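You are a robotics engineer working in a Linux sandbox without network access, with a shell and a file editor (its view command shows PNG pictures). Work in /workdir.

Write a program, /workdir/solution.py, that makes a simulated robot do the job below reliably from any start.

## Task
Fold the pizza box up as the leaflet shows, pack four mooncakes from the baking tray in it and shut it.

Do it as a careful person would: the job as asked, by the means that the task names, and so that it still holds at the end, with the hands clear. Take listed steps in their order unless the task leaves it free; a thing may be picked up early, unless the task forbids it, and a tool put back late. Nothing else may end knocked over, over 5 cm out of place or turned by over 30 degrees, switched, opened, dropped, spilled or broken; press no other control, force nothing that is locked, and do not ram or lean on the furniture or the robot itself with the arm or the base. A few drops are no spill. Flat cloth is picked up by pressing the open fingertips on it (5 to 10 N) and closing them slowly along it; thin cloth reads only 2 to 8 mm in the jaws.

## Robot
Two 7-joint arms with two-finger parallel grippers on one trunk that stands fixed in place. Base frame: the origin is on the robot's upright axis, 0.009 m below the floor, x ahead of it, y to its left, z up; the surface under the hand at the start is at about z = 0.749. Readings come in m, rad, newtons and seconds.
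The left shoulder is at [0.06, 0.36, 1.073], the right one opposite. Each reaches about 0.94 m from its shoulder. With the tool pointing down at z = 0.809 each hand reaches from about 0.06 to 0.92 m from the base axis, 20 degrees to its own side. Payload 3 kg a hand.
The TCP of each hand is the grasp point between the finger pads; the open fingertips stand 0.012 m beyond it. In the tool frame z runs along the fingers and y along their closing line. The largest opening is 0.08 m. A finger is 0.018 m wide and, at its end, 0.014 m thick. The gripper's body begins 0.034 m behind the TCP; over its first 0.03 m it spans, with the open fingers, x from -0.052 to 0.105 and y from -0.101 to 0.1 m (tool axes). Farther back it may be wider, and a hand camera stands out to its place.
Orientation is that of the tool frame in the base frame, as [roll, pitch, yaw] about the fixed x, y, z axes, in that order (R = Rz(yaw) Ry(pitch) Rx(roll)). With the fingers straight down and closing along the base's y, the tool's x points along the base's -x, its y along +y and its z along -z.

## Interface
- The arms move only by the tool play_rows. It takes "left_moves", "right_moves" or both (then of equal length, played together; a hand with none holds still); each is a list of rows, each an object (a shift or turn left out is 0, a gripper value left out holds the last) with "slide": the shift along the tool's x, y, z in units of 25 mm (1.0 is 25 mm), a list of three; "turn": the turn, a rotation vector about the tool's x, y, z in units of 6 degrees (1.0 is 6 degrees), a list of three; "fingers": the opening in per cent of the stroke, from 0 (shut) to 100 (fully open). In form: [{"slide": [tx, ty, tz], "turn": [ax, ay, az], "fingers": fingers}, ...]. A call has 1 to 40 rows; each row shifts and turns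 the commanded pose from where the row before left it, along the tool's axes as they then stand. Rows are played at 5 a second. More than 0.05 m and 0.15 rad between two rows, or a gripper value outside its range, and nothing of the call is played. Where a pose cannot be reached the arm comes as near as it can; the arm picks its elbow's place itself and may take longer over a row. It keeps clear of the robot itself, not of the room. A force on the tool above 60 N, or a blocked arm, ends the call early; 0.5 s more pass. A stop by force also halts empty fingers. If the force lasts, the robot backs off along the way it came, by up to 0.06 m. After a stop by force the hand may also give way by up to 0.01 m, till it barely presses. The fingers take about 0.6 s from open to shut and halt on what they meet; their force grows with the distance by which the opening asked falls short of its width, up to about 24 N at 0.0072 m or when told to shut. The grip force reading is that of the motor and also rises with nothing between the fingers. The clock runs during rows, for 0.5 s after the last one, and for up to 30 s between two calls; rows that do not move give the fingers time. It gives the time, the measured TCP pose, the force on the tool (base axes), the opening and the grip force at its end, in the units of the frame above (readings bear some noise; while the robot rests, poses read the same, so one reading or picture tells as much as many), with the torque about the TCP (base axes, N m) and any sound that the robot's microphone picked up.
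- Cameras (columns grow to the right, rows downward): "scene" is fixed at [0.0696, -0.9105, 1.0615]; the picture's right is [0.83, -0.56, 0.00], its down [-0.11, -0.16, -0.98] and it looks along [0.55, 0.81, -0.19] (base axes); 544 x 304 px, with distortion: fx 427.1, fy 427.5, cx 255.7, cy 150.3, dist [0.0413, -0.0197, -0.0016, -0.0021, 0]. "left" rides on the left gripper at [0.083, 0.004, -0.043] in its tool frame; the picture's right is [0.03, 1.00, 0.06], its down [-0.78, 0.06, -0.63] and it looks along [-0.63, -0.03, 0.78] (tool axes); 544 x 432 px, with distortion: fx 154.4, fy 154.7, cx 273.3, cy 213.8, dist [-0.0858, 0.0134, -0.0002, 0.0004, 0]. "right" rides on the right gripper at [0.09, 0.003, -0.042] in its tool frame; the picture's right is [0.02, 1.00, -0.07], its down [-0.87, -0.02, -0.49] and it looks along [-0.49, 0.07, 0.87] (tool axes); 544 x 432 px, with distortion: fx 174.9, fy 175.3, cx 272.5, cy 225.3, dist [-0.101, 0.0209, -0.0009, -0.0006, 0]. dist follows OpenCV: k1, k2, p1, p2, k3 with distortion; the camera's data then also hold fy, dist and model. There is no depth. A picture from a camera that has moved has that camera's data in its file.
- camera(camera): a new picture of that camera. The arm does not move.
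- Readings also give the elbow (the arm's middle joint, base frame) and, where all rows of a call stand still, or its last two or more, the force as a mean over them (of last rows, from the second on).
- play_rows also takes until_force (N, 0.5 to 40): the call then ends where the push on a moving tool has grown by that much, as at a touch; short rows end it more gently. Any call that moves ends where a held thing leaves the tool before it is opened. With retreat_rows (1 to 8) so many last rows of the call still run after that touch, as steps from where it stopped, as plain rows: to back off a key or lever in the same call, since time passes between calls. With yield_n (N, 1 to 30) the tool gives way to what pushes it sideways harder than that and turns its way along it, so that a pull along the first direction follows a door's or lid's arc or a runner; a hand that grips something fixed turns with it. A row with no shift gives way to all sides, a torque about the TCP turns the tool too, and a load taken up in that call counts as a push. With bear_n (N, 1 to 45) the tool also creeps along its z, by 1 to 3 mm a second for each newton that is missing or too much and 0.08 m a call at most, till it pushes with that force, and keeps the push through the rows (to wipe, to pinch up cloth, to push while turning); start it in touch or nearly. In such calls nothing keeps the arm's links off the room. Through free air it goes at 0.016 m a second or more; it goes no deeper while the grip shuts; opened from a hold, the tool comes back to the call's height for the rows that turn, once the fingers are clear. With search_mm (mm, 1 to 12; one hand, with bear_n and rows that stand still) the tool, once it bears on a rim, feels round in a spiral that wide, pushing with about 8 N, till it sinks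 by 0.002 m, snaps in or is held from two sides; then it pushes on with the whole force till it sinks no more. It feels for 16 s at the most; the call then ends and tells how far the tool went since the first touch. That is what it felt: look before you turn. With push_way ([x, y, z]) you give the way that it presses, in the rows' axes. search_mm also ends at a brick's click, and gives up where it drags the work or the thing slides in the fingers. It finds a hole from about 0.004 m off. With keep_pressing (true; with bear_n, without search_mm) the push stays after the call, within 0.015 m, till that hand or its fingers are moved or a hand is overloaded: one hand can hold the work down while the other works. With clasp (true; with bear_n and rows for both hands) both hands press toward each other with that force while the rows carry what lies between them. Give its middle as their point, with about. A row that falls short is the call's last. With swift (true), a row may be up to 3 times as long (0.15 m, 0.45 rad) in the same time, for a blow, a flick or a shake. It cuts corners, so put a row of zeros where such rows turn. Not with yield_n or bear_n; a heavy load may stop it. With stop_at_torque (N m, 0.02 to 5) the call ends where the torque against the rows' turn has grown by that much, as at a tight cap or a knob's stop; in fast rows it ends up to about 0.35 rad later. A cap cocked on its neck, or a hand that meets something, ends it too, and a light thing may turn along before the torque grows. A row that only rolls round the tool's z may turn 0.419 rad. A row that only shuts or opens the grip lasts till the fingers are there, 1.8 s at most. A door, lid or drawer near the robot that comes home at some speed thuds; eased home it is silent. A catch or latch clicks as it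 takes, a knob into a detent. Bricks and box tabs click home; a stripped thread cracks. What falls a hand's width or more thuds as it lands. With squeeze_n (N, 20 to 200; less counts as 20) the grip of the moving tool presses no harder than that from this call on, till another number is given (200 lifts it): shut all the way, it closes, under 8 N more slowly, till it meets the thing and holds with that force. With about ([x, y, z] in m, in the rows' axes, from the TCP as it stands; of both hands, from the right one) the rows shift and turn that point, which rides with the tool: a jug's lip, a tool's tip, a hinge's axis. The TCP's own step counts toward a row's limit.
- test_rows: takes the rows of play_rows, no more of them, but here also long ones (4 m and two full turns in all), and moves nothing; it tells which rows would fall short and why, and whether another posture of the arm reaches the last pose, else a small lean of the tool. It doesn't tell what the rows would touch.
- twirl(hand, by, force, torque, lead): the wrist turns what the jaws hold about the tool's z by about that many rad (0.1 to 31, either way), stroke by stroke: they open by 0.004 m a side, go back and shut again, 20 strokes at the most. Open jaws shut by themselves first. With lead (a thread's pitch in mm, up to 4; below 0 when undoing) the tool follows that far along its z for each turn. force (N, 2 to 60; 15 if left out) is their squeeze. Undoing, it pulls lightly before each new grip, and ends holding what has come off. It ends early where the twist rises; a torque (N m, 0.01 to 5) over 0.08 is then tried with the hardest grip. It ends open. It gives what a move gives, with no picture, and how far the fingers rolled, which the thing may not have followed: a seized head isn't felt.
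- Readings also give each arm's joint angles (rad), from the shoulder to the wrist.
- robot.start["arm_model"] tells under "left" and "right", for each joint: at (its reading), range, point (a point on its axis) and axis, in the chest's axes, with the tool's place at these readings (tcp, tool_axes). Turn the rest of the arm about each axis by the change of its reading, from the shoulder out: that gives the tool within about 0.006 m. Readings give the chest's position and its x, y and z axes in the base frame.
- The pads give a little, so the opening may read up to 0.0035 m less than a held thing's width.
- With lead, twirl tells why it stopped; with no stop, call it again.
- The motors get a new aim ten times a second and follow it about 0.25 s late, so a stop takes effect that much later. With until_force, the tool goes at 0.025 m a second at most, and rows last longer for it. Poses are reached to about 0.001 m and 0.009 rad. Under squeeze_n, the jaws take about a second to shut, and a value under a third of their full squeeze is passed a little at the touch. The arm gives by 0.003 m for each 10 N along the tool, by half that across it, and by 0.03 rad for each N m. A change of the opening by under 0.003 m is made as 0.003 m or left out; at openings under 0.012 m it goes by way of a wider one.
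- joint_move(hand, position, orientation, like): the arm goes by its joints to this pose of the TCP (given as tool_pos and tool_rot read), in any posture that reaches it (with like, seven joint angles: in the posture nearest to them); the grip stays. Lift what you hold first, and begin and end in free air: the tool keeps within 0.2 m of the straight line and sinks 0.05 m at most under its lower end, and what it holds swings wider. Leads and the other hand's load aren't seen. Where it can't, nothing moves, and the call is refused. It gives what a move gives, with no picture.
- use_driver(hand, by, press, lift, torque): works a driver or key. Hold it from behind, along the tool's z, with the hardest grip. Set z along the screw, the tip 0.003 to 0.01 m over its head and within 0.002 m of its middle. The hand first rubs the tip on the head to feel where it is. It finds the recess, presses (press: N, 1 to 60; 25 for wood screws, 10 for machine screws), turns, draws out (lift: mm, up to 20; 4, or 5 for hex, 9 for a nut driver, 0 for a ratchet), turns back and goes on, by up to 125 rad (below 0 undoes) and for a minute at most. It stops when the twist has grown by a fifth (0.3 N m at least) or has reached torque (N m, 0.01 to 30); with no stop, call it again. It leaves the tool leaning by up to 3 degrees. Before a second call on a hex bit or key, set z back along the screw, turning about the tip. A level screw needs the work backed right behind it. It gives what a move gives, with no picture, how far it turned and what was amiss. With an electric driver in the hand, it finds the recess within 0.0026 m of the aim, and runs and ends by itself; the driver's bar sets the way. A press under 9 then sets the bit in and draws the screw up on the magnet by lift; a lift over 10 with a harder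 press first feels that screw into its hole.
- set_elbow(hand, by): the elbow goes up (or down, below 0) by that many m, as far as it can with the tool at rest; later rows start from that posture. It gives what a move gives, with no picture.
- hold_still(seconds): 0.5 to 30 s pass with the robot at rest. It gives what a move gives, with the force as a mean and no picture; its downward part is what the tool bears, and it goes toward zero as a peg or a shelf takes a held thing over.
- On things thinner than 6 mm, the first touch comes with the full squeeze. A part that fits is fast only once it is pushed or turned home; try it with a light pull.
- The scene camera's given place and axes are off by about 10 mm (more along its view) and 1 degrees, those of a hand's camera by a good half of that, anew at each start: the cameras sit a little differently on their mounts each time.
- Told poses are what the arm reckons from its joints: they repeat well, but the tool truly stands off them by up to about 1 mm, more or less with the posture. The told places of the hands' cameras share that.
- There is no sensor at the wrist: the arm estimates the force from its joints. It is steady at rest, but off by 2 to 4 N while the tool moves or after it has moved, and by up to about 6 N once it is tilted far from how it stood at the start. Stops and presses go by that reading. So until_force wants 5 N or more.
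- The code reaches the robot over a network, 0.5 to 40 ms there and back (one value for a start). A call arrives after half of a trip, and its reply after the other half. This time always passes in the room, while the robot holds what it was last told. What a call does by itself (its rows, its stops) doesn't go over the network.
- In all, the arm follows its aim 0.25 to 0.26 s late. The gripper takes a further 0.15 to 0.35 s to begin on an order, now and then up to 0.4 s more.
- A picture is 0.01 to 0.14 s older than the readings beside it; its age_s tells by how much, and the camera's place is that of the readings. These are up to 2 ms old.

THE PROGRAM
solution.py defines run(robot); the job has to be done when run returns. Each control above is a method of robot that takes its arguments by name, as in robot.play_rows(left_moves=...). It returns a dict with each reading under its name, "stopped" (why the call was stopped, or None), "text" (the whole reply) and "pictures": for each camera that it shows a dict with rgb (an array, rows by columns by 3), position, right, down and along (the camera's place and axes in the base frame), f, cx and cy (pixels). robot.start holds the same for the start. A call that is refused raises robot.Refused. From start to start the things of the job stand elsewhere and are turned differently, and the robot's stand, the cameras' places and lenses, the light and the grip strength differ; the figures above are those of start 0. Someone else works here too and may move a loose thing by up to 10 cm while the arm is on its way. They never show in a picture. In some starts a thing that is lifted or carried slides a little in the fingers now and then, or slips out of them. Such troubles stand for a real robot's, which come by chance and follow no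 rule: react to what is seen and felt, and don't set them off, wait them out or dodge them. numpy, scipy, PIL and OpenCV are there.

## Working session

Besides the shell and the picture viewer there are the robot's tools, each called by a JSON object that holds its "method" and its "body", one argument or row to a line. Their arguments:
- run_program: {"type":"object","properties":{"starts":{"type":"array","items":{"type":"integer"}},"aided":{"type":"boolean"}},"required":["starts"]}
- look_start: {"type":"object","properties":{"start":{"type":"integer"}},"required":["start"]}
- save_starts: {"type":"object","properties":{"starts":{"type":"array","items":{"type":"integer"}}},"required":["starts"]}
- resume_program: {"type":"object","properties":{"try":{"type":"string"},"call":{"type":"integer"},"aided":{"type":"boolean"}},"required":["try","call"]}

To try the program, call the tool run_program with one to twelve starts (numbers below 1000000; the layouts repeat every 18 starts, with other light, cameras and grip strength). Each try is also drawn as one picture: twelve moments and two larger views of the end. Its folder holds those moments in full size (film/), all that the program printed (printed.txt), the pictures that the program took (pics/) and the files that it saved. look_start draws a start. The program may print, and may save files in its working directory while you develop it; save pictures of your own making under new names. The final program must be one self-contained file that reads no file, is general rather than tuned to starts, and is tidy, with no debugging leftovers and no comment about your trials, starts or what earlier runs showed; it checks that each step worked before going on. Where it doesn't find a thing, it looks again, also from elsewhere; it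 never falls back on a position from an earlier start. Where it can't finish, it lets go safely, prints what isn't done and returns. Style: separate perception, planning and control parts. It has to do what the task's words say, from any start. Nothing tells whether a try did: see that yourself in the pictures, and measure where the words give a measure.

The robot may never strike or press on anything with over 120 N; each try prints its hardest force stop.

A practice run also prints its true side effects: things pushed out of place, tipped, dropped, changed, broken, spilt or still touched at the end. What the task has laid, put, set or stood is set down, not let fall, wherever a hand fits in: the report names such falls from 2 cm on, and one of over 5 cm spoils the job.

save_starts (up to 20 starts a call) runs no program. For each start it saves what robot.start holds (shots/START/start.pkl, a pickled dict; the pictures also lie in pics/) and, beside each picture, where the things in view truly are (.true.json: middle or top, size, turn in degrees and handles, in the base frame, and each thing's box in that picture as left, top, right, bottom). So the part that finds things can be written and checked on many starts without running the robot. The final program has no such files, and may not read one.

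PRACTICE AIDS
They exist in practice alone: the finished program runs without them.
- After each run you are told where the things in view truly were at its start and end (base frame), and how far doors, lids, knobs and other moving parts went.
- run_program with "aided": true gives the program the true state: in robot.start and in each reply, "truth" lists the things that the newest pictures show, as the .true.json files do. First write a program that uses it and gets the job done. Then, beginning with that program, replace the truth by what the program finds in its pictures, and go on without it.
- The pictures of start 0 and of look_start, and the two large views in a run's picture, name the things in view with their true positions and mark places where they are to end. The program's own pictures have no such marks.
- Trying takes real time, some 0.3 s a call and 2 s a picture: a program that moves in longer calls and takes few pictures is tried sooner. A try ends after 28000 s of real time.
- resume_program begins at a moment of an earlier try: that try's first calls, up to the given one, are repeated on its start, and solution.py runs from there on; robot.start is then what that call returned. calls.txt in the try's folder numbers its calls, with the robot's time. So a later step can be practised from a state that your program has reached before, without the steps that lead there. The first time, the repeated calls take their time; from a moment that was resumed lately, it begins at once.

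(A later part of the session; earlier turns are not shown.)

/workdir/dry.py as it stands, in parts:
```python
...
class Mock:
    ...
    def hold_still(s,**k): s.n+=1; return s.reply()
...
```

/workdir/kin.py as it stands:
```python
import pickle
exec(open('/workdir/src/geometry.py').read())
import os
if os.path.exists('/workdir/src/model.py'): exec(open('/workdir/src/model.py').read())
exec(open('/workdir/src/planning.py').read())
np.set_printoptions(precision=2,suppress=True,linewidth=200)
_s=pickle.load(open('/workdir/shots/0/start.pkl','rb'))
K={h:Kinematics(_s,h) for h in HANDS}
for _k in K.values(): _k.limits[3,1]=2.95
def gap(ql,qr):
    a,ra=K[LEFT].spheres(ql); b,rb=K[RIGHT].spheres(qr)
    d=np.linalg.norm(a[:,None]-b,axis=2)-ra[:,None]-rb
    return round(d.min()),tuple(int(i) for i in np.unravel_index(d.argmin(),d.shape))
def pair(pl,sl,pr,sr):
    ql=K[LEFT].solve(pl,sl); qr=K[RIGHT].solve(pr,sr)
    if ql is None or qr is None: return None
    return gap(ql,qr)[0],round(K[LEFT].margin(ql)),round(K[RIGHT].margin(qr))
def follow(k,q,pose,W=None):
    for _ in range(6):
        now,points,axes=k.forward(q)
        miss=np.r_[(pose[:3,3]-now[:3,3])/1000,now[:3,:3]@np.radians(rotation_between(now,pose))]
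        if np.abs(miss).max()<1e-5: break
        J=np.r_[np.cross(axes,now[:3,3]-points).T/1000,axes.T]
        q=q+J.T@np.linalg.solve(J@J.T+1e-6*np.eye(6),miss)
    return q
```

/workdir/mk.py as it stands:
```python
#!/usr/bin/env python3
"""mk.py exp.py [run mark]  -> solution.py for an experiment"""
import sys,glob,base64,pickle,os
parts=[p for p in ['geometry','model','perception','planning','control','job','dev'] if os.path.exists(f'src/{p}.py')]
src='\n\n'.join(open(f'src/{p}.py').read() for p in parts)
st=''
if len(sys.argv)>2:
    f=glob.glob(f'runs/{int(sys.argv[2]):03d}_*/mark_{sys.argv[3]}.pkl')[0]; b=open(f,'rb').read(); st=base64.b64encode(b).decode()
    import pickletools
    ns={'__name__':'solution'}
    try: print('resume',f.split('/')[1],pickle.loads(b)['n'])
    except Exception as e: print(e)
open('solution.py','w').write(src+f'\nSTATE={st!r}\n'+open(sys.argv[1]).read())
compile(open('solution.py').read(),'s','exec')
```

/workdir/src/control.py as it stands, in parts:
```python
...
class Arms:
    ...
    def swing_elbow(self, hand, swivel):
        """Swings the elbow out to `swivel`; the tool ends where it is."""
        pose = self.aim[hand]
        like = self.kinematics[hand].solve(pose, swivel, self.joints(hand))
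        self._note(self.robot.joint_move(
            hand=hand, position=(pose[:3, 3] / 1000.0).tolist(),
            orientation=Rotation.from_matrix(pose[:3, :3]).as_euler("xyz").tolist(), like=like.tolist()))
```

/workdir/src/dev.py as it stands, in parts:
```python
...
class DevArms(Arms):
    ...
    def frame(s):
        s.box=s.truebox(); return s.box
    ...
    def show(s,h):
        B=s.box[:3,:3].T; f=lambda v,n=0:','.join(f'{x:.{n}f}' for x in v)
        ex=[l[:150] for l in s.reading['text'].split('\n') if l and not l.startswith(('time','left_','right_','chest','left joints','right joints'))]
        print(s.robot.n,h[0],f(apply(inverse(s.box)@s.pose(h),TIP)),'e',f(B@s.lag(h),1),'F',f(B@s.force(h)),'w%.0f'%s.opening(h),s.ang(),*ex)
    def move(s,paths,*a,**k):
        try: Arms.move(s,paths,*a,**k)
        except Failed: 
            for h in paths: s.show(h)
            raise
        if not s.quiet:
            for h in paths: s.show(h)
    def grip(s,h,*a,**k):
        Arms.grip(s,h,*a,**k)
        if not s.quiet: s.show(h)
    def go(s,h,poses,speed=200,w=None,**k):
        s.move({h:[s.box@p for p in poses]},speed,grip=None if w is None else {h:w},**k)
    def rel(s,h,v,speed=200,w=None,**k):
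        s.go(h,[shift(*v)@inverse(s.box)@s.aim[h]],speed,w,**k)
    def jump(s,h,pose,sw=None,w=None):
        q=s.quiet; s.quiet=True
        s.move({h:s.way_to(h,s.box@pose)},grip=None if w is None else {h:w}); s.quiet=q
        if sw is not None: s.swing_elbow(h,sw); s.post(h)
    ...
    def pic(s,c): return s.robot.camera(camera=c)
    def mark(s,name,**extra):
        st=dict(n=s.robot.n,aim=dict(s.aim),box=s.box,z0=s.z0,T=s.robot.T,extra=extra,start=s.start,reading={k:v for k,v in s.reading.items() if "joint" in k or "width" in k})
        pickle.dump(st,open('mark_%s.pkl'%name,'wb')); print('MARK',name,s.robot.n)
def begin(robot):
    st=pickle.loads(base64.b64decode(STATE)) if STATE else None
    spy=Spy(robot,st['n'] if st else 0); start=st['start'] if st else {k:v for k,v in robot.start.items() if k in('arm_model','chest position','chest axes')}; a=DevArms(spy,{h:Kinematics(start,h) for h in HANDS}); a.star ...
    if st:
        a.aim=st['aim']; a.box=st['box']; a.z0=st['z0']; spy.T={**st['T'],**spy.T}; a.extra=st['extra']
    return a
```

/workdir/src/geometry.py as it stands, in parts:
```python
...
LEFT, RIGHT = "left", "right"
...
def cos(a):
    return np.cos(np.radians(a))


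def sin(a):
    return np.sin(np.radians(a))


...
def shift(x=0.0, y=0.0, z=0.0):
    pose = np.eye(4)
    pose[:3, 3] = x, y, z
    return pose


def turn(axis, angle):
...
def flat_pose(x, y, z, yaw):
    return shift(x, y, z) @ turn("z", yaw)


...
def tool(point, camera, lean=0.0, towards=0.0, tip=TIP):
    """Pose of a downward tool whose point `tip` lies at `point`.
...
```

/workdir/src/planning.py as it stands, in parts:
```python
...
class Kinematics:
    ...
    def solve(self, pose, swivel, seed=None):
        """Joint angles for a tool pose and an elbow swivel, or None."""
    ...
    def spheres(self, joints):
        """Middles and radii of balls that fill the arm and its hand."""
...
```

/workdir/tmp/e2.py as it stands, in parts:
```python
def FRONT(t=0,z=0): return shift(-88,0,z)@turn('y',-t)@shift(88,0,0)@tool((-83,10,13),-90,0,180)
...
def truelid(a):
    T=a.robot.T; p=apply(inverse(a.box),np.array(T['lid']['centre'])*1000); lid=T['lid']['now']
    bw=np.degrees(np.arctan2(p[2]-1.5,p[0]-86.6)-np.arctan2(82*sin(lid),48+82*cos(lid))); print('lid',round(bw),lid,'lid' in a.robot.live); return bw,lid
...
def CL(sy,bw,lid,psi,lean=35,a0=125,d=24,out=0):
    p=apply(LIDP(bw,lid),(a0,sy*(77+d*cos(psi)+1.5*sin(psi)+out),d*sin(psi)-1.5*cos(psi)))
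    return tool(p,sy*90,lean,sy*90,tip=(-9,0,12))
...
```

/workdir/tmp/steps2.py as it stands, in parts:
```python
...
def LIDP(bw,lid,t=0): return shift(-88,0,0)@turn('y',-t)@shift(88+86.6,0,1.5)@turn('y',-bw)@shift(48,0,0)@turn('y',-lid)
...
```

{"method": "resume_program", "body": {
  "try": "043_start0",
  "call": 252,
  "aided": true
}}

```text
start 0: the program ran to its end; ended at 378 s after 43 calls; force stops 0; side effects: cake box right dust is still touched; cake box left dust is still touched; picture: runs/044_start0/film.png
truly, at the start (base frame, m): pizza box middle [0.562, -0.139, 0.75], turned -159.0 degrees; mooncake middle [0.57, 0.201, 0.764], turned 138.0 degrees; pizza box inside top [0.562, -0.141, 0.752], turned -159.0 degrees; mooncake middle [0.432, 0.214, 0.764], turned 69.0 degrees; mooncake middle [0.504, 0.127, 0.764], turned -104.0 degrees; mooncake middle [0.471, 0.26, 0.764], turned -56.0 degrees; pizza box left back ear middle [0.699, -0.205, 0.75], turned to 0.0 degrees (shut 90.0, open 0.0); pizza box back wall middle [0.601, -0.243, 0.75], turned to -0.0 degrees (shut 90.0, open 0.0); pizza box left side middle [0.661, -0.102, 0.75], turned to 0.0 degrees (shut 90.0, open 0.0); box leaflet middle [0.809, -0.042, 0.882], turned -80.0 degrees; pizza box left lid wing middle [0.729, -0.311, 0.75], turned to 0.0 degrees (shut 90.0, open 0.0); pizza box lid middle [0.638, -0.342, 0.75], turned to 0.0 degrees (shut 90.0, open 0.0); pizza box right back ear middle [0.502, -0.279, 0.75], turned to 0.0 degrees (shut 90.0, open 0.0); pizza box right side middle [0.463, -0.176, 0.75], turned to 0.0 degrees (shut 90.0, open 0.0); pizza box left front ear middle [0.621, 0.003, 0.75], turned to -0.0 degrees (shut 90.0, open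 0.0); pizza box front wall middle [0.523, -0.035, 0.75], turned to -0.0 degrees (shut 90.0, open 0.0)
truly, at the end (base frame, m): pizza box middle [0.585, -0.093, 0.75], turned 145.0 degrees; mooncake middle [0.592, -0.137, 0.763], turned -74.0 degrees; mooncake middle [0.544, -0.102, 0.763], turned 68.0 degrees; mooncake middle [0.626, -0.088, 0.763], turned 19.0 degrees; mooncake middle [0.578, -0.053, 0.763], turned -16.0 degrees; pizza box left lid wing middle [0.624, -0.201, 0.81], turned to 21.2 degrees (shut 90.0, open 0.0); pizza box right lid wing middle [0.471, -0.092, 0.808], turned to 29.5 degrees (shut 90.0, open 0.0); pizza box right side middle [0.518, -0.047, 0.775], turned to 91.7 degrees (shut 90.0, open 0.0); pizza box left side middle [0.652, -0.14, 0.775], turned to 88.7 degrees (shut 90.0, open 0.0); pizza box lid middle [0.543, -0.152, 0.813], turned to 128.3 degrees (shut 90.0, open 0.0); pizza box lid flap middle [0.589, -0.087, 0.863], turned to 52.4 degrees (shut 90.0, open 0.0); pizza box back wall middle [0.521, -0.183, 0.755], turned to 10.3 degrees (shut 90.0, open 0.0); pizza box wall top middle [0.632, -0.024, 0.799], turned to 80.6 degrees (shut 90.0, open 0.0); pizza box inner wall middle [0.63, -0.027, 0.776], turned to 98.4 degrees (shut 90.0, open 0.0); pizza box front wall middle [0.634, -0.022, 0.775], turned to 89.5 degrees (shut 90.0, open 0.0); box leaflet middle [0.809, -0.042, 0.882], turned -80.0 degrees
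truly, parts that move: pizza box left back ear turns from 90 (shut) to 0 (open) degrees: 0 at the start, 0 to 88 on the way, 85.4 at the end; pizza box back wall turns from 90 (shut) to 0 (open) degrees: -0 at the start, -0 to 71.1 on the way, 10.3 at the end; pizza box left side turns from 90 (shut) to 0 (open) degrees: 0 at the start, 0 to 88.7 on the way, 88.7 at the end; pizza box left lid wing turns from 90 (shut) to 0 (open) degrees: 0 at the start, 0 to 74.8 on the way, 21.2 at the end; pizza box lid turns from 90 (shut) to 0 (open) degrees: 0 at the start, -0.6 to 128.3 on the way, 128.3 at the end; pizza box right back ear turns from 90 (shut) to 0 (open) degrees: 0 at the start, 0 to 89.8 on the way, 89.7 at the end; pizza box right side turns from 90 (shut) to 0 (open) degrees: 0 at the start, 0 to 91.7 on the way, 91.7 at the end; pizza box left front ear turns from 90 (shut) to 0 (open) degrees: -0 at the start, -0 to -0 on the way, -0 at the end
259 l -83,0,135 e -0.2,0.2,0.9 F 1,-1,0 w24 #-0,0,1 y0 t0 LBE85 RBE90 BW28 LW51 RW~50 FL52
263 l posture [0.56, 0.61, 0.76, 1.88, -1.26, 0.7, 1.51] sw 24 lag [ 0.3 -0.4  0.5]
265 r posture [-1.42, 0.54, 1.24, 2.18, -0.27, 1.28, -2.48] sw 30 lag [ 0.6 -0.3 -0.3]
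MARK beside 268
270 l 227,-87,102 e 0.8,-2.7,-0.1 F 2,-7,1 w0 #-1,-1,1 y0 t0 LBE85 RBE90 BW37 LW75 RW72 FL52
270 r 227,87,102 e 0.4,2.4,0.1 F 1,8,-3 w0 #-1,-1,1 y0 t0 LBE85 RBE90 BW37 LW75 RW72 FL52
MARK clasped 272
274 l 203,-87,127 e 1.4,-2.3,-0.9 F 2,-8,-1 w0 #-1,-1,3 y1 t1 LBE86 RBE90 BW48 LW73 RW72 FL52
lid 49 0.4 True
276 l 175,-87,148 e 1.4,-2.8,-0.3 F 3,-7,-1 w0 #-1,-1,4 y0 t1 LBE87 RBE90 BW59 LW70 RW71 FL52
lid 61 0.8 True
278 l 145,-87,162 e 0.9,-2.5,0.4 F 4,-7,-1 w0 #-5,0,5 y0 t2 LBE88 RBE90 BW67 LID2 LW69 RW71 FL52
lid 72 2.0 True
280 l 110,-87,169 e 0.4,-2.3,-0.2 F 3,-7,-1 w0 #-29,0,8 y0 t4 LBE88 RBE90 BW68 LID2 LW69 RW69 FL52
lid 86 2.4 True
282 l 76,-86,170 e 0.7,-2.2,-0.0 F 3,-6,-1 w0 #-62,0,8 y0 t4 LBE88 RBE90 BW68 LID3 LW68 RW69 FL52
lid 100 2.7 True
285 l 46,-86,164 e 0.5,-1.9,0.3 F 3,-7,-1 w0 #-90,0,4 y0 t2 LBE88 RBE90 BW71 LID4 LW68 RW69 FL52
lid 111 3.6 True
287 l 14,-86,148 e 0.9,-1.8,1.5 F 3,-6,2 w0 #-94,0,1 y0 t0 LBE86 RBE90 BW52 LID46 LW67 RW67 FL52
lid 93 46.4 True
289 l -10,-86,124 e 0.5,-2.0,0.3 F 3,-7,3 w0 #-94,0,1 y0 t0 LBE85 RBE90 BW33 LID84 LW63 RW64 FL52
lid 78 83.9 True
292 l -27,-86,96 e -0.0,-1.8,0.8 F 1,-6,3 w0 #-94,0,1 y0 t0 LBE85 RBE~90 BW18 LID113 LW59 RW63 FL52
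lid 65 113.4 True
294 l -35,-86,78 e 1.4,-1.7,15.5 F 2,-8,34 w0 #-94,1,1 y0 t0 LBE85 RBE~90 BW10 LID128 LW21 RW30 FL52
lid 58 128.3 True
MARK in 295
```

```bash
cd /workdir && cat >> tmp/steps2.py <<'E'
def both(a,specs,speed=60,**k):
    a.move({h:[a.box@CL(sy,*s,**k) for s in specs] for h,sy in ((LEFT,-1),(RIGHT,1))},speed)
def live(a): return 'truth' in a.reading
E
cat > tmp/x.py <<'E'
def run(robot):
    a=begin(robot); a.quiet=True; a.robot.n=289
    a.aim={h:a.box@CL(sy,86,45,95,30) for h,sy in ((LEFT,-1),(RIGHT,1))}
    both(a,[(86,45,95,30)],30,out=40); a.pic('scene'); a.frame(); a.show(LEFT); bw,lid=truelid(a)
    both(a,[(bw,lid,90,30)],out=35,d=33); a.pic('left'); a.mark('beside',lid=(bw,lid))
    both(a,[(bw,lid,90,30)],30,out=-4,d=33); a.show(LEFT); a.show(RIGHT); a.pic('left'); a.pic('right')
    for t in (.2,.4,.6,.7,.8,.9,1):
        both(a,[(bw+(86-bw)*min(1,t/.8),lid+(74-lid)*t,90,30)],out=-4,d=33); a.pic('scene'); a.show(LEFT)
    a.pic('left'); a.pic('right'); a.mark('in')
    both(a,[(86,74,90,30)],20,out=15,d=33); a.pic('scene'); a.show(LEFT); a.robot.hold_still(seconds=5); a.pic('left'); a.show(LEFT); a.mark('free')
E
cat tmp/steps2.py tmp/x.py > tmp/e2.py; ./mk.py tmp/e2.py 44 clasped
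```

```text
resume 044_start0 272
```

{"method": "resume_program", "body": {
  "try": "044_start0",
  "call": 289,
  "aided": true
}}

```text
start 0: the program ran to its end; ended at 398 s after 27 calls; force stops 0; side effects: cake box leaflet is still touched; picture: runs/045_start0/film.png
truly, at the start (base frame, m): pizza box middle [0.562, -0.139, 0.75], turned -159.0 degrees; mooncake middle [0.57, 0.201, 0.764], turned 138.0 degrees; pizza box inside top [0.562, -0.141, 0.752], turned -159.0 degrees; mooncake middle [0.432, 0.214, 0.764], turned 69.0 degrees; mooncake middle [0.504, 0.127, 0.764], turned -104.0 degrees; mooncake middle [0.471, 0.26, 0.764], turned -56.0 degrees; pizza box left back ear middle [0.699, -0.205, 0.75], turned to 0.0 degrees (shut 90.0, open 0.0); pizza box back wall middle [0.601, -0.243, 0.75], turned to -0.0 degrees (shut 90.0, open 0.0); pizza box left side middle [0.661, -0.102, 0.75], turned to 0.0 degrees (shut 90.0, open 0.0); box leaflet middle [0.809, -0.042, 0.882], turned -80.0 degrees; pizza box left lid wing middle [0.729, -0.311, 0.75], turned to 0.0 degrees (shut 90.0, open 0.0); pizza box lid middle [0.638, -0.342, 0.75], turned to 0.0 degrees (shut 90.0, open 0.0); pizza box right back ear middle [0.502, -0.279, 0.75], turned to 0.0 degrees (shut 90.0, open 0.0); pizza box right side middle [0.463, -0.176, 0.75], turned to 0.0 degrees (shut 90.0, open 0.0); pizza box left front ear middle [0.621, 0.003, 0.75], turned to -0.0 degrees (shut 90.0, open 0.0); pizza box front wall middle [0.523, -0.035, 0.75], turned to -0.0 degrees (shut 90.0, open 0.0)
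truly, at the end (base frame, m): pizza box middle [0.584, -0.093, 0.75], turned 144.0 degrees; pizza box right side middle [0.518, -0.046, 0.775], turned to 91.5 degrees (shut 90.0, open 0.0); pizza box left side middle [0.65, -0.142, 0.775], turned to 89.0 degrees (shut 90.0, open 0.0); pizza box wall top middle [0.633, -0.026, 0.799], turned to 80.7 degrees (shut 90.0, open 0.0); pizza box inner wall middle [0.63, -0.029, 0.776], turned to 98.4 degrees (shut 90.0, open 0.0); pizza box front wall middle [0.635, -0.023, 0.775], turned to 89.5 degrees (shut 90.0, open 0.0); pizza box right back ear middle [0.491, -0.129, 0.774], turned to 89.9 degrees (shut 90.0, open 0.0); pizza box left back ear middle [0.578, -0.195, 0.775], turned to 85.4 degrees (shut 90.0, open 0.0); box leaflet middle [0.827, -0.04, 0.882], turned -77.0 degrees; pizza box right lid wing middle [0.448, -0.13, 0.865], turned to 52.5 degrees (shut 90.0, open 0.0); pizza box left lid wing middle [0.59, -0.234, 0.865], turned to 52.0 degrees (shut 90.0, open 0.0); pizza box back wall middle [0.521, -0.179, 0.765], turned to 37.8 degrees (shut 90.0, open 0.0); pizza box lid middle [0.51, -0.194, 0.861], turned to 52.3 degrees (shut 90.0, open 0.0); baking tray middle [0.504, 0.195, 0.755], turned 46.0 degrees; pizza box lid flap middle [0.52, -0.181, 0.955], turned to 52.3 degrees (shut 90.0, open 0.0); slat middle [0.594, 0.055, 0.407], turned 9.0 degrees
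truly, parts that move: pizza box left back ear turns from 90 (shut) to 0 (open) degrees: 0 at the start, 0 to 88.2 on the way, 85.4 at the end; pizza box back wall turns from 90 (shut) to 0 (open) degrees: -0 at the start, -0 to 73.5 on the way, 37.8 at the end; pizza box left side turns from 90 (shut) to 0 (open) degrees: 0 at the start, 0 to 89.2 on the way, 89 at the end; pizza box left lid wing turns from 90 (shut) to 0 (open) degrees: 0 at the start, 0 to 95.5 on the way, 52 at the end; pizza box lid turns from 90 (shut) to 0 (open) degrees: 0 at the start, -0.6 to 100.7 on the way, 52.3 at the end; pizza box right back ear turns from 90 (shut) to 0 (open) degrees: 0 at the start, 0 to 91.3 on the way, 89.9 at the end; pizza box right side turns from 90 (shut) to 0 (open) degrees: 0 at the start, 0 to 91.6 on the way, 91.5 at the end; pizza box left front ear turns from 90 (shut) to 0 (open) degrees: -0 at the start, -0 to -0 on the way, -0 at the end
291 l 85,-123,124 e 0.5,0.6,0.9 F 1,2,-0 w0 #0,0,1 y0 t0 LBE85 RBE90 BW34 LID37 LW51 RW51 FL52
lid 34 37.1 True
MARK beside 293
294 l 136,-83,153 e 0.1,-0.5,0.8 F 2,-5,1 w0 #1,-1,1 y0 t0 LBE85 RBE90 BW31 LID37 LW94 RW95 FL52
294 r 137,84,153 e 0.3,1.4,0.5 F 1,3,-2 w0 #1,-1,1 y0 t0 LBE85 RBE90 BW31 LID37 LW94 RW95 FL52
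298 l 84,-83,157 e 0.5,-0.6,0.7 F 3,-4,-1 w0 #1,-1,1 y0 t0 LBE85 RBE90 BW38 LID51 LW95 RW95 FL52
300 l 33,-82,143 e -0.6,-0.1,0.4 F 3,-2,0 w0 #1,-1,1 y0 t0 LBE86 RBE90 BW47 LID63 LW96 RW96 FL52
302 l -8,-83,114 e 0.1,-0.5,0.4 F 2,-1,0 w0 #-1,-1,1 y0 t0 LBE86 RBE91 BW~47 LID59 LW66 RW68 FL52
304 l -24,-83,95 e -0.4,-0.2,0.6 F 2,-1,1 w0 #-1,-1,1 y0 t0 LBE~86 RBE90 BW~47 LID76 LW66 RW69 FL52
306 l -37,-83,74 e -0.8,-0.4,0.5 F 1,-2,2 w0 #-1,-1,1 y0 t0 LBE85 RBE90 BW~47 LID~76 LW66 RW69 FL52
308 l -38,-83,65 e -0.4,-0.6,0.4 F 3,-1,2 w0 #-1,-1,1 y0 t0 LBE85 RBE90 BW~47 LID~76 LW66 RW70 FL52
310 l -40,-83,57 e -1.1,-0.6,0.5 F 1,-3,2 w0 #-1,-1,1 y0 t0 LBE85 RBE90 BW~47 LID~76 LW65 RW70 FL52
MARK in 312
314 l -39,-101,56 e -0.6,0.3,-0.4 F 2,2,-0 w0 #-1,-1,1 y0 t0 LBE85 RBE90 BW38 LID52 LW52 RW52 FL52
316 l -39,-101,56 e -0.6,0.3,-0.4 F 2,2,-0 w0 #-1,-1,1 y0 t0 LBE85 RBE90 BW38 LID52 LW52 RW52 FL52
MARK free 316
```

```bash
cd /workdir && for r in 034 035; do sed -n '/^def run/,$p' runs/${r}_start0/solution.py; tail -n 14 runs/${r}_start0/printed.txt | cut -c1-170; done
```

```text
def run(robot):
    a=begin(robot); a.quiet=True
    a.go(LEFT,[FRONT(0,-2)],20)
    a.grip(RIGHT,30); a.rel(RIGHT,(10,0,50)); a.show(LEFT)
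    back_ear(a,1); a.pic('right'); a.show(RIGHT)
    back_ear(a,-1); a.pic('right'); a.show(RIGHT); a.mark('bears')
    a.go(RIGHT,[tool((330,0,250),0,25,0)]); a.pic('right'); a.pic('scene'); a.post(RIGHT)
    T=25
    a.quiet=False
    a.go(LEFT,[FRONT(5,4)],50); a.box=a.box@shift(0,30,0)
    a.go(LEFT,[FRONT(T/2,4),FRONT(T)],60)
    a.go(RIGHT,[LIDP(-2,-1,T)@WING(1,0,45,back=60)],w=70); a.pic('right'); a.pic('scene')
    a.go(RIGHT,[LIDP(-2,-1,T)@WING(1,0,45)],60); a.pic('right'); a.pic('scene'); a.mark('fork')
    a.grip(RIGHT,0)
    a.move({LEFT:[a.box@FRONT(T*(1-s),-2*s) for s in (.25,.5,.75,1)],RIGHT:[a.box@LIDP(45*s,0,T*(1-s))@WING(1,35,5) for s in (.25,.5,.75,1)]},60)
    a.go(RIGHT,[LIDP(b,5)@WING(1,35-(b-45)*.6,5) for b in (55,65,75,85,90)],60); a.pic('right'); a.pic('scene')
    a.go(RIGHT,[LIDP(b,3)@WING(1,35-(b-45)*.6,5) for b in (80,70,60,45)],60); a.mark('raised')
    a.go(RIGHT,[LIDP(45,3)@WING(1,p,5) for p in (45,60,75,90,100)],60); a.pic('right'); a.pic('scene')
    a.go(RIGHT,[LIDP(45,3)@WING(1,p) for p in (90,70,50)],60)
    a.grip(RIGHT,60)
    a.go(RIGHT,[LIDP(45,3)@WING(1,50,back=70)],100); a.pic('right'); a.pic('scene'); a.mark('lw')
    a.go(RIGHT,[LIDP(45,3)@WING(1,90,back=90),LIDP(45,3)@WING(-1,90,back=90),LIDP(45,3)@WING(-1,0,45,back=70)],w=70)
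    a.go(RIGHT,[LIDP(45,3)@WING(-1,0,45)],60); a.pic('right'); a.pic('scene')
    a.grip(RIGHT,0)
    a.go(RIGHT,[LIDP(45,3)@WING(-1,p,5) for p in (45,60,75,90,100)],60); a.pic('right'); a.pic('scene')
    a.go(RIGHT,[LIDP(45,3)@WING(-1,p) for p in (90,70,50)],60)
    a.grip(RIGHT,60)
    a.go(RIGHT,[LIDP(45,3)@WING(-1,50,back=70)],100); a.pic('right'); a.pic('scene'); a.mark('rw')
  File "solution.py", line 388, in run
    a.go(RIGHT,[LIDP(45,3)@WING(-1,0,45)],60); a.pic('right'); a.pic('scene')
    ~~~~^^^^^^^^^^^^^^^^^^^^^^^^^^^^^^^^^^^^^
  File "solution.py", line 328, in go
    s.move({h:[s.box@p for p in poses]},speed,grip=None if w is None else {h:w},**k)
    ~~~~~~^^^^^^^^^^^^^^^^^^^^^^^^^^^^^^^^^^^^^^^^^^^^^^^^^^^^^^^^^^^^^^^^^^^^^^^^^^
  File "solution.py", line 318, in move
    try: Arms.move(s,paths,*a,**k)
         ~~~~~~~~~^^^^^^^^^^^^^^^^
  File "solution.py", line 245, in move
    raise Failed("a move ended early: %s" % (self.reading["stopped"] or "out of reach"))
<run_path>.Failed: a move ended early: out of reach
def run(robot):
    a=begin(robot); bw,lid=truelid(a); L=LIDP(bw,lid)
    a.rel(RIGHT,(0,0,40)); home=a.box
    swing(a,a.box@shift(-83,0,0)@turn('z',20)@shift(83,0,0))
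    a.go(RIGHT,[L@WING(1,90,back=110),L@WING(-1,90,back=110),L@WING(-1,0,45,back=70)],w=70)
    a.go(RIGHT,[L@WING(-1,0,45)],60); a.pic('scene')
    a.grip(RIGHT,0)
    a.go(RIGHT,[L@WING(-1,p,5) for p in (45,60,75,90,100)],60); a.pic('scene')
    a.go(RIGHT,[L@WING(-1,p) for p in (90,70,50)],60)
    a.grip(RIGHT,60)
    a.go(RIGHT,[L@WING(-1,50,back=70)],100); a.pic('right'); a.mark('rw')
    a.rel(RIGHT,(40,0,40))
    swing(a,home)
    a.go(RIGHT,[L@FLAP(0,25,back=90),L@FLAP(0,25,back=45)],w=60); a.pic('right'); a.post(RIGHT)
    a.go(RIGHT,[L@FLAP(0,25)],60)
    a.grip(RIGHT,0)
    a.go(RIGHT,[LIDP(bw-12*s,0)@FLAP(20+85*s,5) for s in (0,.25,.5,.75,1)],60); a.pic('scene')
    a.go(RIGHT,[LIDP(bw-12*s,0)@FLAP(52+53*s,5*s) for s in (.5,0)],60)
    a.grip(RIGHT,50)
    a.go(RIGHT,[L@FLAP(52,0,back=70)],100); a.pic('right'); a.pic('scene'); truelid(a)
    a.grip(LEFT,40); a.rel(LEFT,(0,0,80)); a.mark('folded')
    print(a.robot.cakes, a.robot.T.get('baking tray'))
177 l -78,10,14 e 1.1,0.9,2.6 F -1,2,3 w10 #-4,-28,1 y-20 t0 LS89 RS92 LFE~90 RFE90 FW90 WT81 IW99 LBE85 RBE90 BW~-3 LID~-3 LW51 RW~50
178 r 314,-1,145 e 0.1,-0.6,1.8 F -2,-1,0 w60 #1,1,1 y0 t0 LS89 RS92 LFE~90 RFE90 FW90 WT81 IW99 LBE~85 RBE~90 BW~-3 LID-3 LW51 RW50
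179 r posture [-1.51, 0.62, 1.06, 2.11, 0.0, 1.04, -0.53] sw 31 lag [-0.6 -0.1  1.8]
180 r 288,-1,109 e 0.5,-0.6,1.5 F -0,-2,-1 w60 #1,1,1 y1 t0 LS89 RS92 LFE~90 RFE90 FW90 WT81 IW99 LBE~85 RBE~90 BW~-3 LID-3 LW51 RW50
181 r 287,-1,108 e -0.2,-0.7,0.7 F -2,-2,-2 w3 #2,-0,1 y1 t0 LS89 RS92 LFE~90 RFE90 FW90 WT81 IW99 LBE~85 RBE~90 BW~-3 LW51 RW50 FL26
182 r 282,-0,78 e -0.5,-0.2,1.5 F -4,-2,0 w3 #2,1,2 y1 t1 LS89 RS92 LFE~90 RFE90 FW90 WT81 IW99 LBE~85 RBE~90 BW~-3 LW51 RW50 FL109
184 r 274,-0,121 e 0.4,-0.3,1.8 F 1,-2,-0 w3 #0,-0,1 y0 t0 LS89 RS92 LFE~90 RFE90 FW90 WT81 IW99 LBE~85 RBE~90 BW~-3 LW51 RW50 FL52
185 r 274,-0,120 e 0.4,-0.0,1.1 F 1,-0,-1 w50 #0,-0,1 y0 t0 LS89 RS92 LFE~90 RFE90 FW90 WT81 IW99 LBE~85 RBE~90 BW~-3 LW51 RW50 FL52
186 r 286,-1,189 e 0.4,-0.6,1.8 F -1,-2,-1 w50 #0,-0,1 y0 t0 LS89 RS92 LFE~90 RFE90 FW90 WT81 IW99 LBE85 RBE~90 BW~-3 LW~51 RW50 FL52
lid 29 -0.3 True
189 l -83,11,12 e -0.2,0.9,1.2 F 0,1,1 w40 #0,-0,1 y0 t0 LS89 RS92 LFE~90 RFE90 FW90 WT81 IW98 LBE85 RBE~90 BW~-3 LW~51 RW50 FL52
190 l -83,10,92 e -0.2,0.3,0.7 F 0,-0,-0 w40 #0,-0,1 y0 t0 LS89 RS92 LFE~90 RFE90 FW90 WT81 IW98 LBE~85 RBE~90 BW~-3 LW51 RW50 FL52
MARK folded 190
[{'name': 'mooncake', 'centre': [0.57, 0.201, 0.764], 'size': [0.047, 0.047, 0.023], 'yaw': 138.0, 'tilt': 0, 'foot_top_z': [0.753, 0.776]}, {'name': 'mooncake', 'centre'
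```

```bash
cd /workdir && cat >> tmp/steps2.py <<'E'
def STR(sy,y,w,a0=130,g=58):
    # straddle: fingertips at |Y|=y, lower pad on the lid's outer face
    return shift(a0,sy*y,w/2-1.5)@turn('x',-sy*90)@tool((0,0,0),0,90-g,0)
def STRF(x,w): return tool((163.9+x,0,w/2-1.5),-90,90,0)
E
cat > tmp/q.py <<'E'
from kin import *
exec(open('tmp/steps2.py').read())
import itertools
def trunk(h,q):
    c,r=K[h].spheres(q); return (np.hypot(c[3:,0],c[3:,1])-r[3:]).min()
for x,y in itertools.product((480,540),(-60,-130,-200)):
  for az in (-115,-100,-85,-65,-50):
    B=flat_pose(x,y,749,az); out=[]
    for sy in (1,-1):
      for sr in(20,50):
        m=999;tr=999;far=0
        for s in (STR(sy,115,28),STR(sy,50,11)):
            q=K[RIGHT].solve(B@LIDP(35,0)@s,sr)
            if q is None: m=None;break
            mm=np.degrees(np.minimum(q-K[RIGHT].limits[:,0],K[RIGHT].limits[:,1]-q))
            if mm.min()<m: m=mm.min(); j=mm.argmin()+1
            c,r=K[RIGHT].spheres(q); far=max(far,(c[:,0]+r).max())
        out.append(None if m is None else (round(m),int(j),round(far)))
    print(x,y,az,out)
E
./q tmp/q.py
```

```text
480 -60 -115 [(42, 4, 687), (38, 2, 687), (-17, 4, 315), (-20, 4, 361)]
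480 -60 -100 [(46, 2, 797), (31, 2, 797), (-34, 5, 390), (-52, 5, 390)]
480 -60 -85 [(25, 2, 889), (17, 2, 889), (-8, 4, 472), (-46, 6, 472)]
480 -60 -65 [None, None, (12, 4, 584), (13, 4, 584)]
480 -60 -50 [None, None, (28, 4, 662), (25, 4, 662)]
480 -130 -115 [(47, 4, 687), (37, 2, 687), (-28, 4, 315), (-50, 5, 315)]
480 -130 -100 [(44, 2, 797), (30, 2, 797), (-71, 6, 416), None]
480 -130 -85 [None, None, (-5, 4, 472), (-17, 6, 472)]
480 -130 -65 [None, None, (15, 4, 584), (13, 4, 584)]
480 -130 -50 [None, None, (32, 4, 662), (17, 7, 662)]
480 -200 -115 [(53, 2, 687), (35, 2, 687), None, (-89, 5, 315)]
480 -200 -100 [(41, 2, 797), (27, 2, 797), (-15, 4, 390), (-30, 6, 390)]
480 -200 -85 [None, None, (0, 4, 472), (0, 4, 472)]
480 -200 -65 [None, None, (21, 4, 584), (18, 4, 584)]
480 -200 -50 [None, None, (29, 7, 662), (11, 7, 662)]
540 -60 -115 [(52, 2, 747), (34, 2, 747), (-13, 4, 375), (-16, 4, 375)]
540 -60 -100 [(35, 2, 857), (24, 2, 857), (-68, 6, 450), (-41, 5, 450)]
540 -60 -85 [None, None, (2, 4, 532), (-36, 6, 532)]
540 -60 -65 [None, None, (22, 4, 644), (23, 4, 644)]
540 -60 -50 [None, None, (31, 7, 722), (22, 7, 722)]
540 -130 -115 [(49, 2, 747), (33, 2, 747), (-21, 4, 375), (-36, 5, 375)]
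540 -130 -100 [(31, 2, 857), (22, 2, 857), (-75, 6, 450), (-56, 5, 450)]
540 -130 -85 [None, None, (4, 4, 532), (-16, 6, 532)]
540 -130 -65 [None, None, (24, 4, 644), (23, 4, 644)]
540 -130 -50 [None, None, (28, 7, 722), (14, 7, 722)]
540 -200 -115 [(46, 2, 747), (31, 2, 747), (-79, 6, 423), (-58, 5, 375)]
540 -200 -100 [(22, 2, 857), (15, 2, 857), (-7, 4, 450), (-36, 6, 450)]
540 -200 -85 [None, None, (8, 4, 532), (10, 4, 532)]
540 -200 -65 [None, None, (29, 4, 644), (23, 7, 644)]
540 -200 -50 [None, None, (24, 7, 722), (8, 7, 722)]
```

```bash
cd /workdir && cat >> tmp/steps2.py <<'E'
def OVER(which,x,z,w=80):
    # pusher's contact corner at x outward of the hinge, z above the table; the other finger just above the lid
    lam=np.degrees(np.arcsin((z-4.5)/(w+14)))
    if which==0: return tool((298.5+x,0,z),-90,lam,180,tip=(0,-w/2,12))
    return tool((134.6+115,which*(77+x),z),-45*which,lam,180+45*which,tip=(9,-which*w/2,12))
def overbend(a,which,top=166):
    up=lambda t:shift(86.6,0,0)@turn('y',-t)@shift(-86.6,0,0)
    P=lambda psi,d:OVER(which,d*cos(psi)+1.5*sin(psi),1.5+d*sin(psi)-1.5*cos(psi))
    a.jump(RIGHT,shift(z=75)@up(12)@OVER(which,38,20),w=80)
    a.go(RIGHT,[up(12)@OVER(which,38,20),up(6)@OVER(which,38,20),OVER(which,38,20)],80); a.pic('right'); a.show(RIGHT)
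    a.go(RIGHT,[OVER(which,29,20),OVER(which,18,26),OVER(which,5,30),P(105,30)],40); a.pic('scene'); a.show(RIGHT)
    a.go(RIGHT,[P(120,31),P(135,32),P(150,33),P(top,34)],40); a.pic('right'); a.show(RIGHT)
    a.go(RIGHT,[P(150,33),P(135,32),P(120,31),P(105,30),OVER(which,15,30)],60); a.pic('right'); a.show(RIGHT)
    a.go(RIGHT,[up(12)@OVER(which,15,25),shift(z=75)@up(12)@OVER(which,15,25)],80)
E
cat > tmp/x.py <<'E'
def run(robot):
    a=begin(robot); a.quiet=True
    a.go(LEFT,[FRONT(0,0)],80); a.grip(LEFT,0); a.go(LEFT,[FRONT(0,-8)],20); a.show(LEFT)
    overbend(a,1); overbend(a,-1); overbend(a,0,160); a.pic('right'); a.pic('scene'); a.show(LEFT); truelid(a); a.mark('over')
E
cat tmp/steps2.py tmp/x.py > tmp/e2.py; ./mk.py tmp/e2.py 35 folded && python3 dry.py
```

```text
resume 035_start0 190
dry ok 225
```

{"method": "resume_program", "body": {
  "try": "035_start0",
  "call": 190,
  "aided": true
}}

```text
start 0: the program ran to its end; ended at 293 s after 35 calls; force stops 0; side effects: cake box front is still touched; cake box inner is still touched; picture: runs/046_start0/film.png
truly, at the start (base frame, m): pizza box middle [0.562, -0.139, 0.75], turned -159.0 degrees; mooncake middle [0.57, 0.201, 0.764], turned 138.0 degrees; pizza box inside top [0.562, -0.141, 0.752], turned -159.0 degrees; mooncake middle [0.432, 0.214, 0.764], turned 69.0 degrees; mooncake middle [0.504, 0.127, 0.764], turned -104.0 degrees; mooncake middle [0.471, 0.26, 0.764], turned -56.0 degrees; pizza box left back ear middle [0.699, -0.205, 0.75], turned to 0.0 degrees (shut 90.0, open 0.0); pizza box back wall middle [0.601, -0.243, 0.75], turned to -0.0 degrees (shut 90.0, open 0.0); pizza box left side middle [0.661, -0.102, 0.75], turned to 0.0 degrees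 (shut 90.0, open 0.0); box leaflet middle [0.809, -0.042, 0.882], turned -80.0 degrees; pizza box left lid wing middle [0.729, -0.311, 0.75], turned to 0.0 degrees (shut 90.0, open 0.0); pizza box lid middle [0.638, -0.342, 0.75], turned to 0.0 degrees (shut 90.0, open 0.0); pizza box right back ear middle [0.502, -0.279, 0.75], turned to 0.0 degrees (shut 90.0, open 0.0); pizza box right side middle [0.463, -0.176, 0.75], turned to 0.0 degrees (shut 90.0, open 0.0); pizza box left front ear middle [0.621, 0.003, 0.75], turned to -0.0 degrees (shut 90.0, open 0.0); pizza box front wall middle [0.523, -0.035, 0.75], turned to -0.0 degrees (shut 90.0, open 0.0)
truly, at the end (base frame, m): pizza box middle [0.511, -0.214, 0.75], turned -178.0 degrees; mooncake middle [0.57, 0.201, 0.764], turned 138.0 degrees; pizza box inside top [0.511, -0.216, 0.752], turned -178.0 degrees; mooncake middle [0.432, 0.214, 0.764], turned 69.0 degrees; mooncake middle [0.504, 0.127, 0.764], turned -104.0 degrees; mooncake middle [0.471, 0.26, 0.764], turned -56.0 degrees; pizza box front wall middle [0.508, -0.127, 0.775], turned to 89.6 degrees (shut 90.0, open 0.0); pizza box inner wall middle [0.508, -0.134, 0.776], turned to 99.1 degrees (shut 90.0, open 0.0); pizza box wall top middle [0.508, -0.131, 0.799], turned to 81.4 degrees (shut 90.0, open 0.0); pizza box right front ear middle [0.457, -0.133, 0.774], turned to 89.6 degrees (shut 90.0, open 0.0); pizza box left side middle [0.593, -0.211, 0.775], turned to 88.8 degrees (shut 90.0, open 0.0); pizza box right side middle [0.43, -0.217, 0.775], turned to 91.5 degrees (shut 90.0, open 0.0); pizza box lid flap middle [0.522, -0.515, 0.77], turned to 80.6 degrees (shut 90.0, open 0.0); pizza box lid middle [0.519, -0.43, 0.751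], turned to -0.7 degrees (shut 90.0, open 0.0); pizza box left lid wing middle [0.608, -0.43, 0.765], turned to 51.9 degrees (shut 90.0, open 0.0); pizza box right lid wing middle [0.428, -0.437, 0.762], turned to 39.0 degrees (shut 90.0, open 0.0)
truly, parts that move: pizza box left back ear turns from 90 (shut) to 0 (open) degrees: 0 at the start, 0 to 85.3 on the way, 85.2 at the end; pizza box back wall turns from 90 (shut) to 0 (open) degrees: -0 at the start, -0 to 2.5 on the way, 0.5 at the end; pizza box left side turns from 90 (shut) to 0 (open) degrees: 0 at the start, 0 to 88.8 on the way, 88.8 at the end; pizza box left lid wing turns from 90 (shut) to 0 (open) degrees: 0 at the start, 0 to 94.4 on the way, 51.9 at the end; pizza box lid turns from 90 (shut) to 0 (open) degrees: 0 at the start, -2.4 to 0 on the way, -0.7 at the end; pizza box right back ear turns from 90 (shut) to 0 (open) degrees: 0 at the start, 0 to 89.8 on the way, 89.7 at the end; pizza box right side turns from 90 (shut) to 0 (open) degrees: 0 at the start, 0 to 91.6 on the way, 91.5 at the end; pizza box left front ear turns from 90 (shut) to 0 (open) degrees: -0 at the start, -0 to -0 on the way, -0 at the end
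193 l -83,11,14 e 0.4,0.9,8.8 F -6,-4,16 w10 #1,-0,1 y0 t0 LBE85 RBE~90 BW~-3 LW51 RW~50 FL52
196 r 215,92,15 e -0.1,-1.1,1.8 F -1,-0,-2 w80 #1,-0,1 y0 t0 LBE85 RBE~90 BW~-3 LID-2 LW51 RW~50 FL52
198 r 216,49,21 e 0.0,-0.9,1.4 F 1,3,-1 w80 #1,-2,1 y-1 t0 LBE~85 RBE~90 BW2 LID-2 LW94 RW~50 FL52
200 r 215,22,11 e -0.1,-0.1,2.9 F 1,5,2 w80 #0,-8,1 y-6 t0 LBE85 RBE~90 LW93 RW~50 FL52
202 r 216,71,21 e -0.1,-0.6,1.7 F -1,-2,-0 w80 #0,-7,1 y-5 t0 LBE85 RBE~90 BW2 LID-2 LW52 RW~50 FL~52
206 r 216,-93,15 e 0.7,0.3,1.3 F -0,-1,1 w80 #2,-5,1 y-4 t0 LBE~85 RBE~90 LW~52 RW30 FL52
208 r 216,-50,21 e 0.2,-0.1,1.0 F -0,-2,-1 w80 #2,-5,1 y-4 t0 LBE~85 RBE~90 LW52 RW39 FL52
210 r 215,-23,10 e 0.2,-0.4,1.3 F -1,-1,-2 w80 #2,-5,1 y-4 t0 LBE~85 RBE~90 LW52 RW39 FL52
212 r 217,-71,20 e 0.5,-0.3,0.8 F -0,-2,0 w80 #2,-5,1 y-3 t0 LBE~85 RBE~90 LW~52 RW39 FL52
216 r 298,1,15 e 1.0,0.5,1.2 F -1,-0,-1 w80 #2,-4,1 y-3 t0 LBE~85 RBE~90 LW52 RW39 FL52
218 r 256,-1,20 e 2.3,-0.5,0.8 F 4,-0,-1 w80 #2,-4,1 y-3 t0 LBE~85 RBE~90 LW52 RW39 FL106
220 r 228,1,11 e 1.0,0.5,1.0 F 2,-2,-0 w80 #2,-4,1 y-3 t0 LBE~85 RBE~90 LW52 RW39 FL159
222 r 276,-0,20 e 1.1,-0.2,0.8 F -1,1,-1 w80 #2,-4,1 y-3 t0 LBE~85 RBE~90 LW52 RW39 FL81
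225 l -81,12,13 e 2.3,1.9,7.8 F -0,0,12 w10 #2,-4,1 y-3 t0 LBE~85 RBE~90 LW52 RW39 FL81
lid 1 -0.7 True
MARK over 225
```

```bash
cd /workdir && cat >> tmp/steps2.py <<'E'
def PW(sy,x,z,a0=100): return tool((134.6+a0,sy*(77+x),z),sy*90,18,sy*90,tip=(-9,0,12))
def pw(a,pts,speed=50): a.move({h:[a.box@PW(sy,*p) for p in pts] for h,sy in ((LEFT,-1),(RIGHT,1))},speed)
def on(psi,d): return (d*cos(psi)+1.5*sin(psi),1.5+d*sin(psi)-1.5*cos(psi))
E
cat > tmp/x.py <<'E'
def run(robot):
    a=begin(robot); a.quiet=True
    a.rel(RIGHT,(0,0,40)); a.go(LEFT,[FRONT(0,1)],20); a.grip(LEFT,24); a.go(LEFT,[FRONT(0,0)],20); a.grip(LEFT,0)
    b=a.box; to=flat_pose(530,-170,749.1,-125)
    a.move({LEFT:[b@FRONT(4,3),to@FRONT(4,3),to@FRONT(0,0)]},60,20); a.box=to; a.grip(LEFT,24); a.rel(LEFT,(0,0,120)); a.show(LEFT)
    a.swing_elbow(LEFT,25); a.swing_elbow(RIGHT,30)
    a.jump(RIGHT,PW(1,55,110),30,w=0); a.jump(LEFT,PW(-1,55,110),25,w=0); a.pic('right'); a.pic('left')
    if live(a): a.frame()
    pw(a,[(55,15)],100); a.mark('beside')
    pw(a,[on(30,33),on(45,33),on(60,33),on(75,33),on(90,33),on(110,33),on(130,33),on(150,34),on(165,35),on(176,36)]); a.pic('scene'); a.pic('left'); a.show(LEFT); a.show(RIGHT); a.mark('down')
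    pw(a,[on(165,35),on(150,34),on(130,33),on(110,33),on(90,33),on(60,33)]); a.pic('scene');a.pic('left');  a.show(LEFT)
    a.robot.hold_still(seconds=20); a.pic('left'); a.show(LEFT)
    pw(a,[on(90,33),on(110,33),on(130,33),on(150,34),on(165,35),on(176,36)]); a.robot.hold_still(seconds=8); a.pic('left'); a.show(LEFT)
    pw(a,[on(165,35),on(150,34),on(130,33),on(110,33),on(90,33),on(60,33)]); a.pic('left');  a.show(LEFT)
    a.robot.hold_still(seconds=30); a.pic('left'); a.show(LEFT); a.mark('over')
E
cat tmp/steps2.py tmp/x.py > tmp/e2.py; ./mk.py tmp/e2.py 46 over && python3 dry.py
```

```text
resume 046_start0 225
dry ok 257243 lr gap (32, (17, 13)) margin (25, 'r4') low 14 trunk 174 err 0 sw [30, 30]
251 lr gap (32, (17, 13)) margin (25, 'r4') low 14 trunk 179 err 0 sw [30, 30]
```

{"method": "resume_program", "body": {
  "try": "046_start0",
  "call": 225,
  "aided": true
}}

```text
start 0: the program crashed; ended at 326 s after 18 calls; force stops 1, the hardest at 67 N; side effects: cake box right dust is still touched; cake box left dust is still touched; picture: runs/047_start0/film.png
truly, at the start (base frame, m): pizza box middle [0.562, -0.139, 0.75], turned -159.0 degrees; mooncake middle [0.57, 0.201, 0.764], turned 138.0 degrees; pizza box inside top [0.562, -0.141, 0.752], turned -159.0 degrees; mooncake middle [0.432, 0.214, 0.764], turned 69.0 degrees; mooncake middle [0.504, 0.127, 0.764], turned -104.0 degrees; mooncake middle [0.471, 0.26, 0.764], turned -56.0 degrees; pizza box left back ear middle [0.699, -0.205, 0.75], turned to 0.0 degrees (shut 90.0, open 0.0); pizza box back wall middle [0.601, -0.243, 0.75], turned to -0.0 degrees (shut 90.0, open 0.0); pizza box left side middle [0.661, -0.102, 0.75], turned to 0.0 degrees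 (shut 90.0, open 0.0); box leaflet middle [0.809, -0.042, 0.882], turned -80.0 degrees; pizza box left lid wing middle [0.729, -0.311, 0.75], turned to 0.0 degrees (shut 90.0, open 0.0); pizza box lid middle [0.638, -0.342, 0.75], turned to 0.0 degrees (shut 90.0, open 0.0); pizza box right back ear middle [0.502, -0.279, 0.75], turned to 0.0 degrees (shut 90.0, open 0.0); pizza box right side middle [0.463, -0.176, 0.75], turned to 0.0 degrees (shut 90.0, open 0.0); pizza box left front ear middle [0.621, 0.003, 0.75], turned to -0.0 degrees (shut 90.0, open 0.0); pizza box front wall middle [0.523, -0.035, 0.75], turned to -0.0 degrees (shut 90.0, open 0.0)
truly, at the end (base frame, m): pizza box middle [0.522, -0.17, 0.764], turned 146.0 degrees; mooncake middle [0.57, 0.201, 0.764], turned 138.0 degrees; pizza box inside top [0.521, -0.172, 0.765], turned 146.0 degrees; pizza box left lid wing middle [0.467, -0.396, 0.8], turned to 69.3 degrees (shut 90.0, open 0.0); pizza box right lid wing middle [0.334, -0.306, 0.778], turned to 86.3 degrees (shut 90.0, open 0.0); pizza box lid middle [0.402, -0.349, 0.771], turned to -0.5 degrees (shut 90.0, open 0.0); pizza box lid flap middle [0.352, -0.416, 0.795], turned to 80.5 degrees (shut 90.0, open 0.0); pizza box left back ear middle [0.517, -0.27, 0.794], turned to 85.1 degrees (shut 90.0, open 0.0); pizza box back wall middle [0.461, -0.262, 0.764], turned to 5.5 degrees (shut 90.0, open 0.0); pizza box right back ear middle [0.429, -0.209, 0.777], turned to 89.7 degrees (shut 90.0, open 0.0); pizza box left side middle [0.587, -0.214, 0.799], turned to 88.7 degrees (shut 90.0, open 0.0); pizza box right side middle [0.453, -0.124, 0.776], turned to 91.5 degrees (shut 90.0, open 0.0); pizza box inner wall middle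 [0.563, -0.102, 0.791], turned to 98.1 degrees (shut 90.0, open 0.0); pizza box wall top middle [0.562, -0.098, 0.814], turned to 81.0 degrees (shut 90.0, open 0.0); pizza box front wall middle [0.567, -0.097, 0.79], turned to 89.5 degrees (shut 90.0, open 0.0)
truly, parts that move: pizza box left back ear turns from 90 (shut) to 0 (open) degrees: 0 at the start, 0 to 85.3 on the way, 85.1 at the end; pizza box back wall turns from 90 (shut) to 0 (open) degrees: -0 at the start, -0 to 5.6 on the way, 5.5 at the end; pizza box left side turns from 90 (shut) to 0 (open) degrees: 0 at the start, 0 to 88.8 on the way, 88.7 at the end; pizza box left lid wing turns from 90 (shut) to 0 (open) degrees: 0 at the start, 0 to 94.4 on the way, 69.3 at the end; pizza box lid turns from 90 (shut) to 0 (open) degrees: 0 at the start, -2.4 to 0 on the way, -0.5 at the end; pizza box right back ear turns from 90 (shut) to 0 (open) degrees: 0 at the start, 0 to 89.8 on the way, 89.7 at the end; pizza box right side turns from 90 (shut) to 0 (open) degrees: 0 at the start, 0 to 91.6 on the way, 91.5 at the end; pizza box left front ear turns from 90 (shut) to 0 (open) degrees: -0 at the start, -0 to -0 on the way, -0 at the end
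233 l -84,10,133 e -0.8,-0.4,0.4 F 1,0,-1 w24 #-0,-1,1 y0 t0 LBE85 RBE90 BW~2 LW52 RW~39 FL~81
237 r posture [-1.38, 0.56, 1.15, 2.29, -0.48, 0.98, -2.4] sw 29 lag [-0.  -0.1 -0. ]
239 l posture [0.65, 0.7, 0.67, 1.84, -1.01, 0.69, 1.33] sw 24 lag [ 0.4 -0.1 -0.1]
MARK beside 242
243 l 244,-86,6 e 0.0,0.0,0.0 F -1,-5,0 w0 #5,-5,15 y1 t8 LBE85 RBE90 BW6 LW69 RW86 FL80 stops so far: 1, the hardest at 67 N stopped in row 14 (right hand): the force on the tool passed its limit at 67 N (the readings are from after the stop); the commanded pose is now the m
243 r 235,84,28 e 0.0,0.0,0.0 F 2,5,-2 w7 #5,-5,15 y1 t8 LBE85 RBE90 BW6 LW69 RW86 FL80 stops so far: 1, the hardest at 67 N stopped in row 14 (right hand): the force on the tool passed its limit at 67 N (the readings are from after the stop); the commanded pose is now the m
Traceback (most recent call last):
  File "solution.py", line 407, in run
    pw(a,[on(30,33),on(45,33),on(60,33),on(75,33),on(90,33),on(110,33),on(130,33),on(150,34),on(165,35),on(176,36)]); a.pic('scene'); a.pic('left'); a.show(LEFT); a.show(RIGHT); a.mark('down')
    ~~^^^^^^^^^^^^^^^^^^^^^^^^^^^^^^^^^^^^^^^^^^^^^^^^^^^^^^^^^^^^^^^^^^^^^^^^^^^^^^^^^^^^^^^^^^^^^^^^^^^^^^^^^^^^^^
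  File "solution.py", line 396, in pw
    def pw(a,pts,speed=50): a.move({h:[a.box@PW(sy,*p) for p in pts] for h,sy in ((LEFT,-1),(RIGHT,1))},speed)
                            ~~~~~~^^^^^^^^^^^^^^^^^^^^^^^^^^^^^^^^^^^^^^^^^^^^^^^^^^^^^^^^^^^^^^^^^^^^^^^^^^^^
  File "solution.py", line 318, in move
    try: Arms.move(s,paths,*a,**k)
         ~~~~~~~~~^^^^^^^^^^^^^^^^
  File "solution.py", line 245, in move
    raise Failed("a move ended early: %s" % (self.reading["stopped"] or "out of reach"))
<run_path>.Failed: a move ended early: stopped in row 14 (right hand): the force on the tool passed its limit at 67 N (the readings are from after the stop); the commanded pose is now the measured one
```

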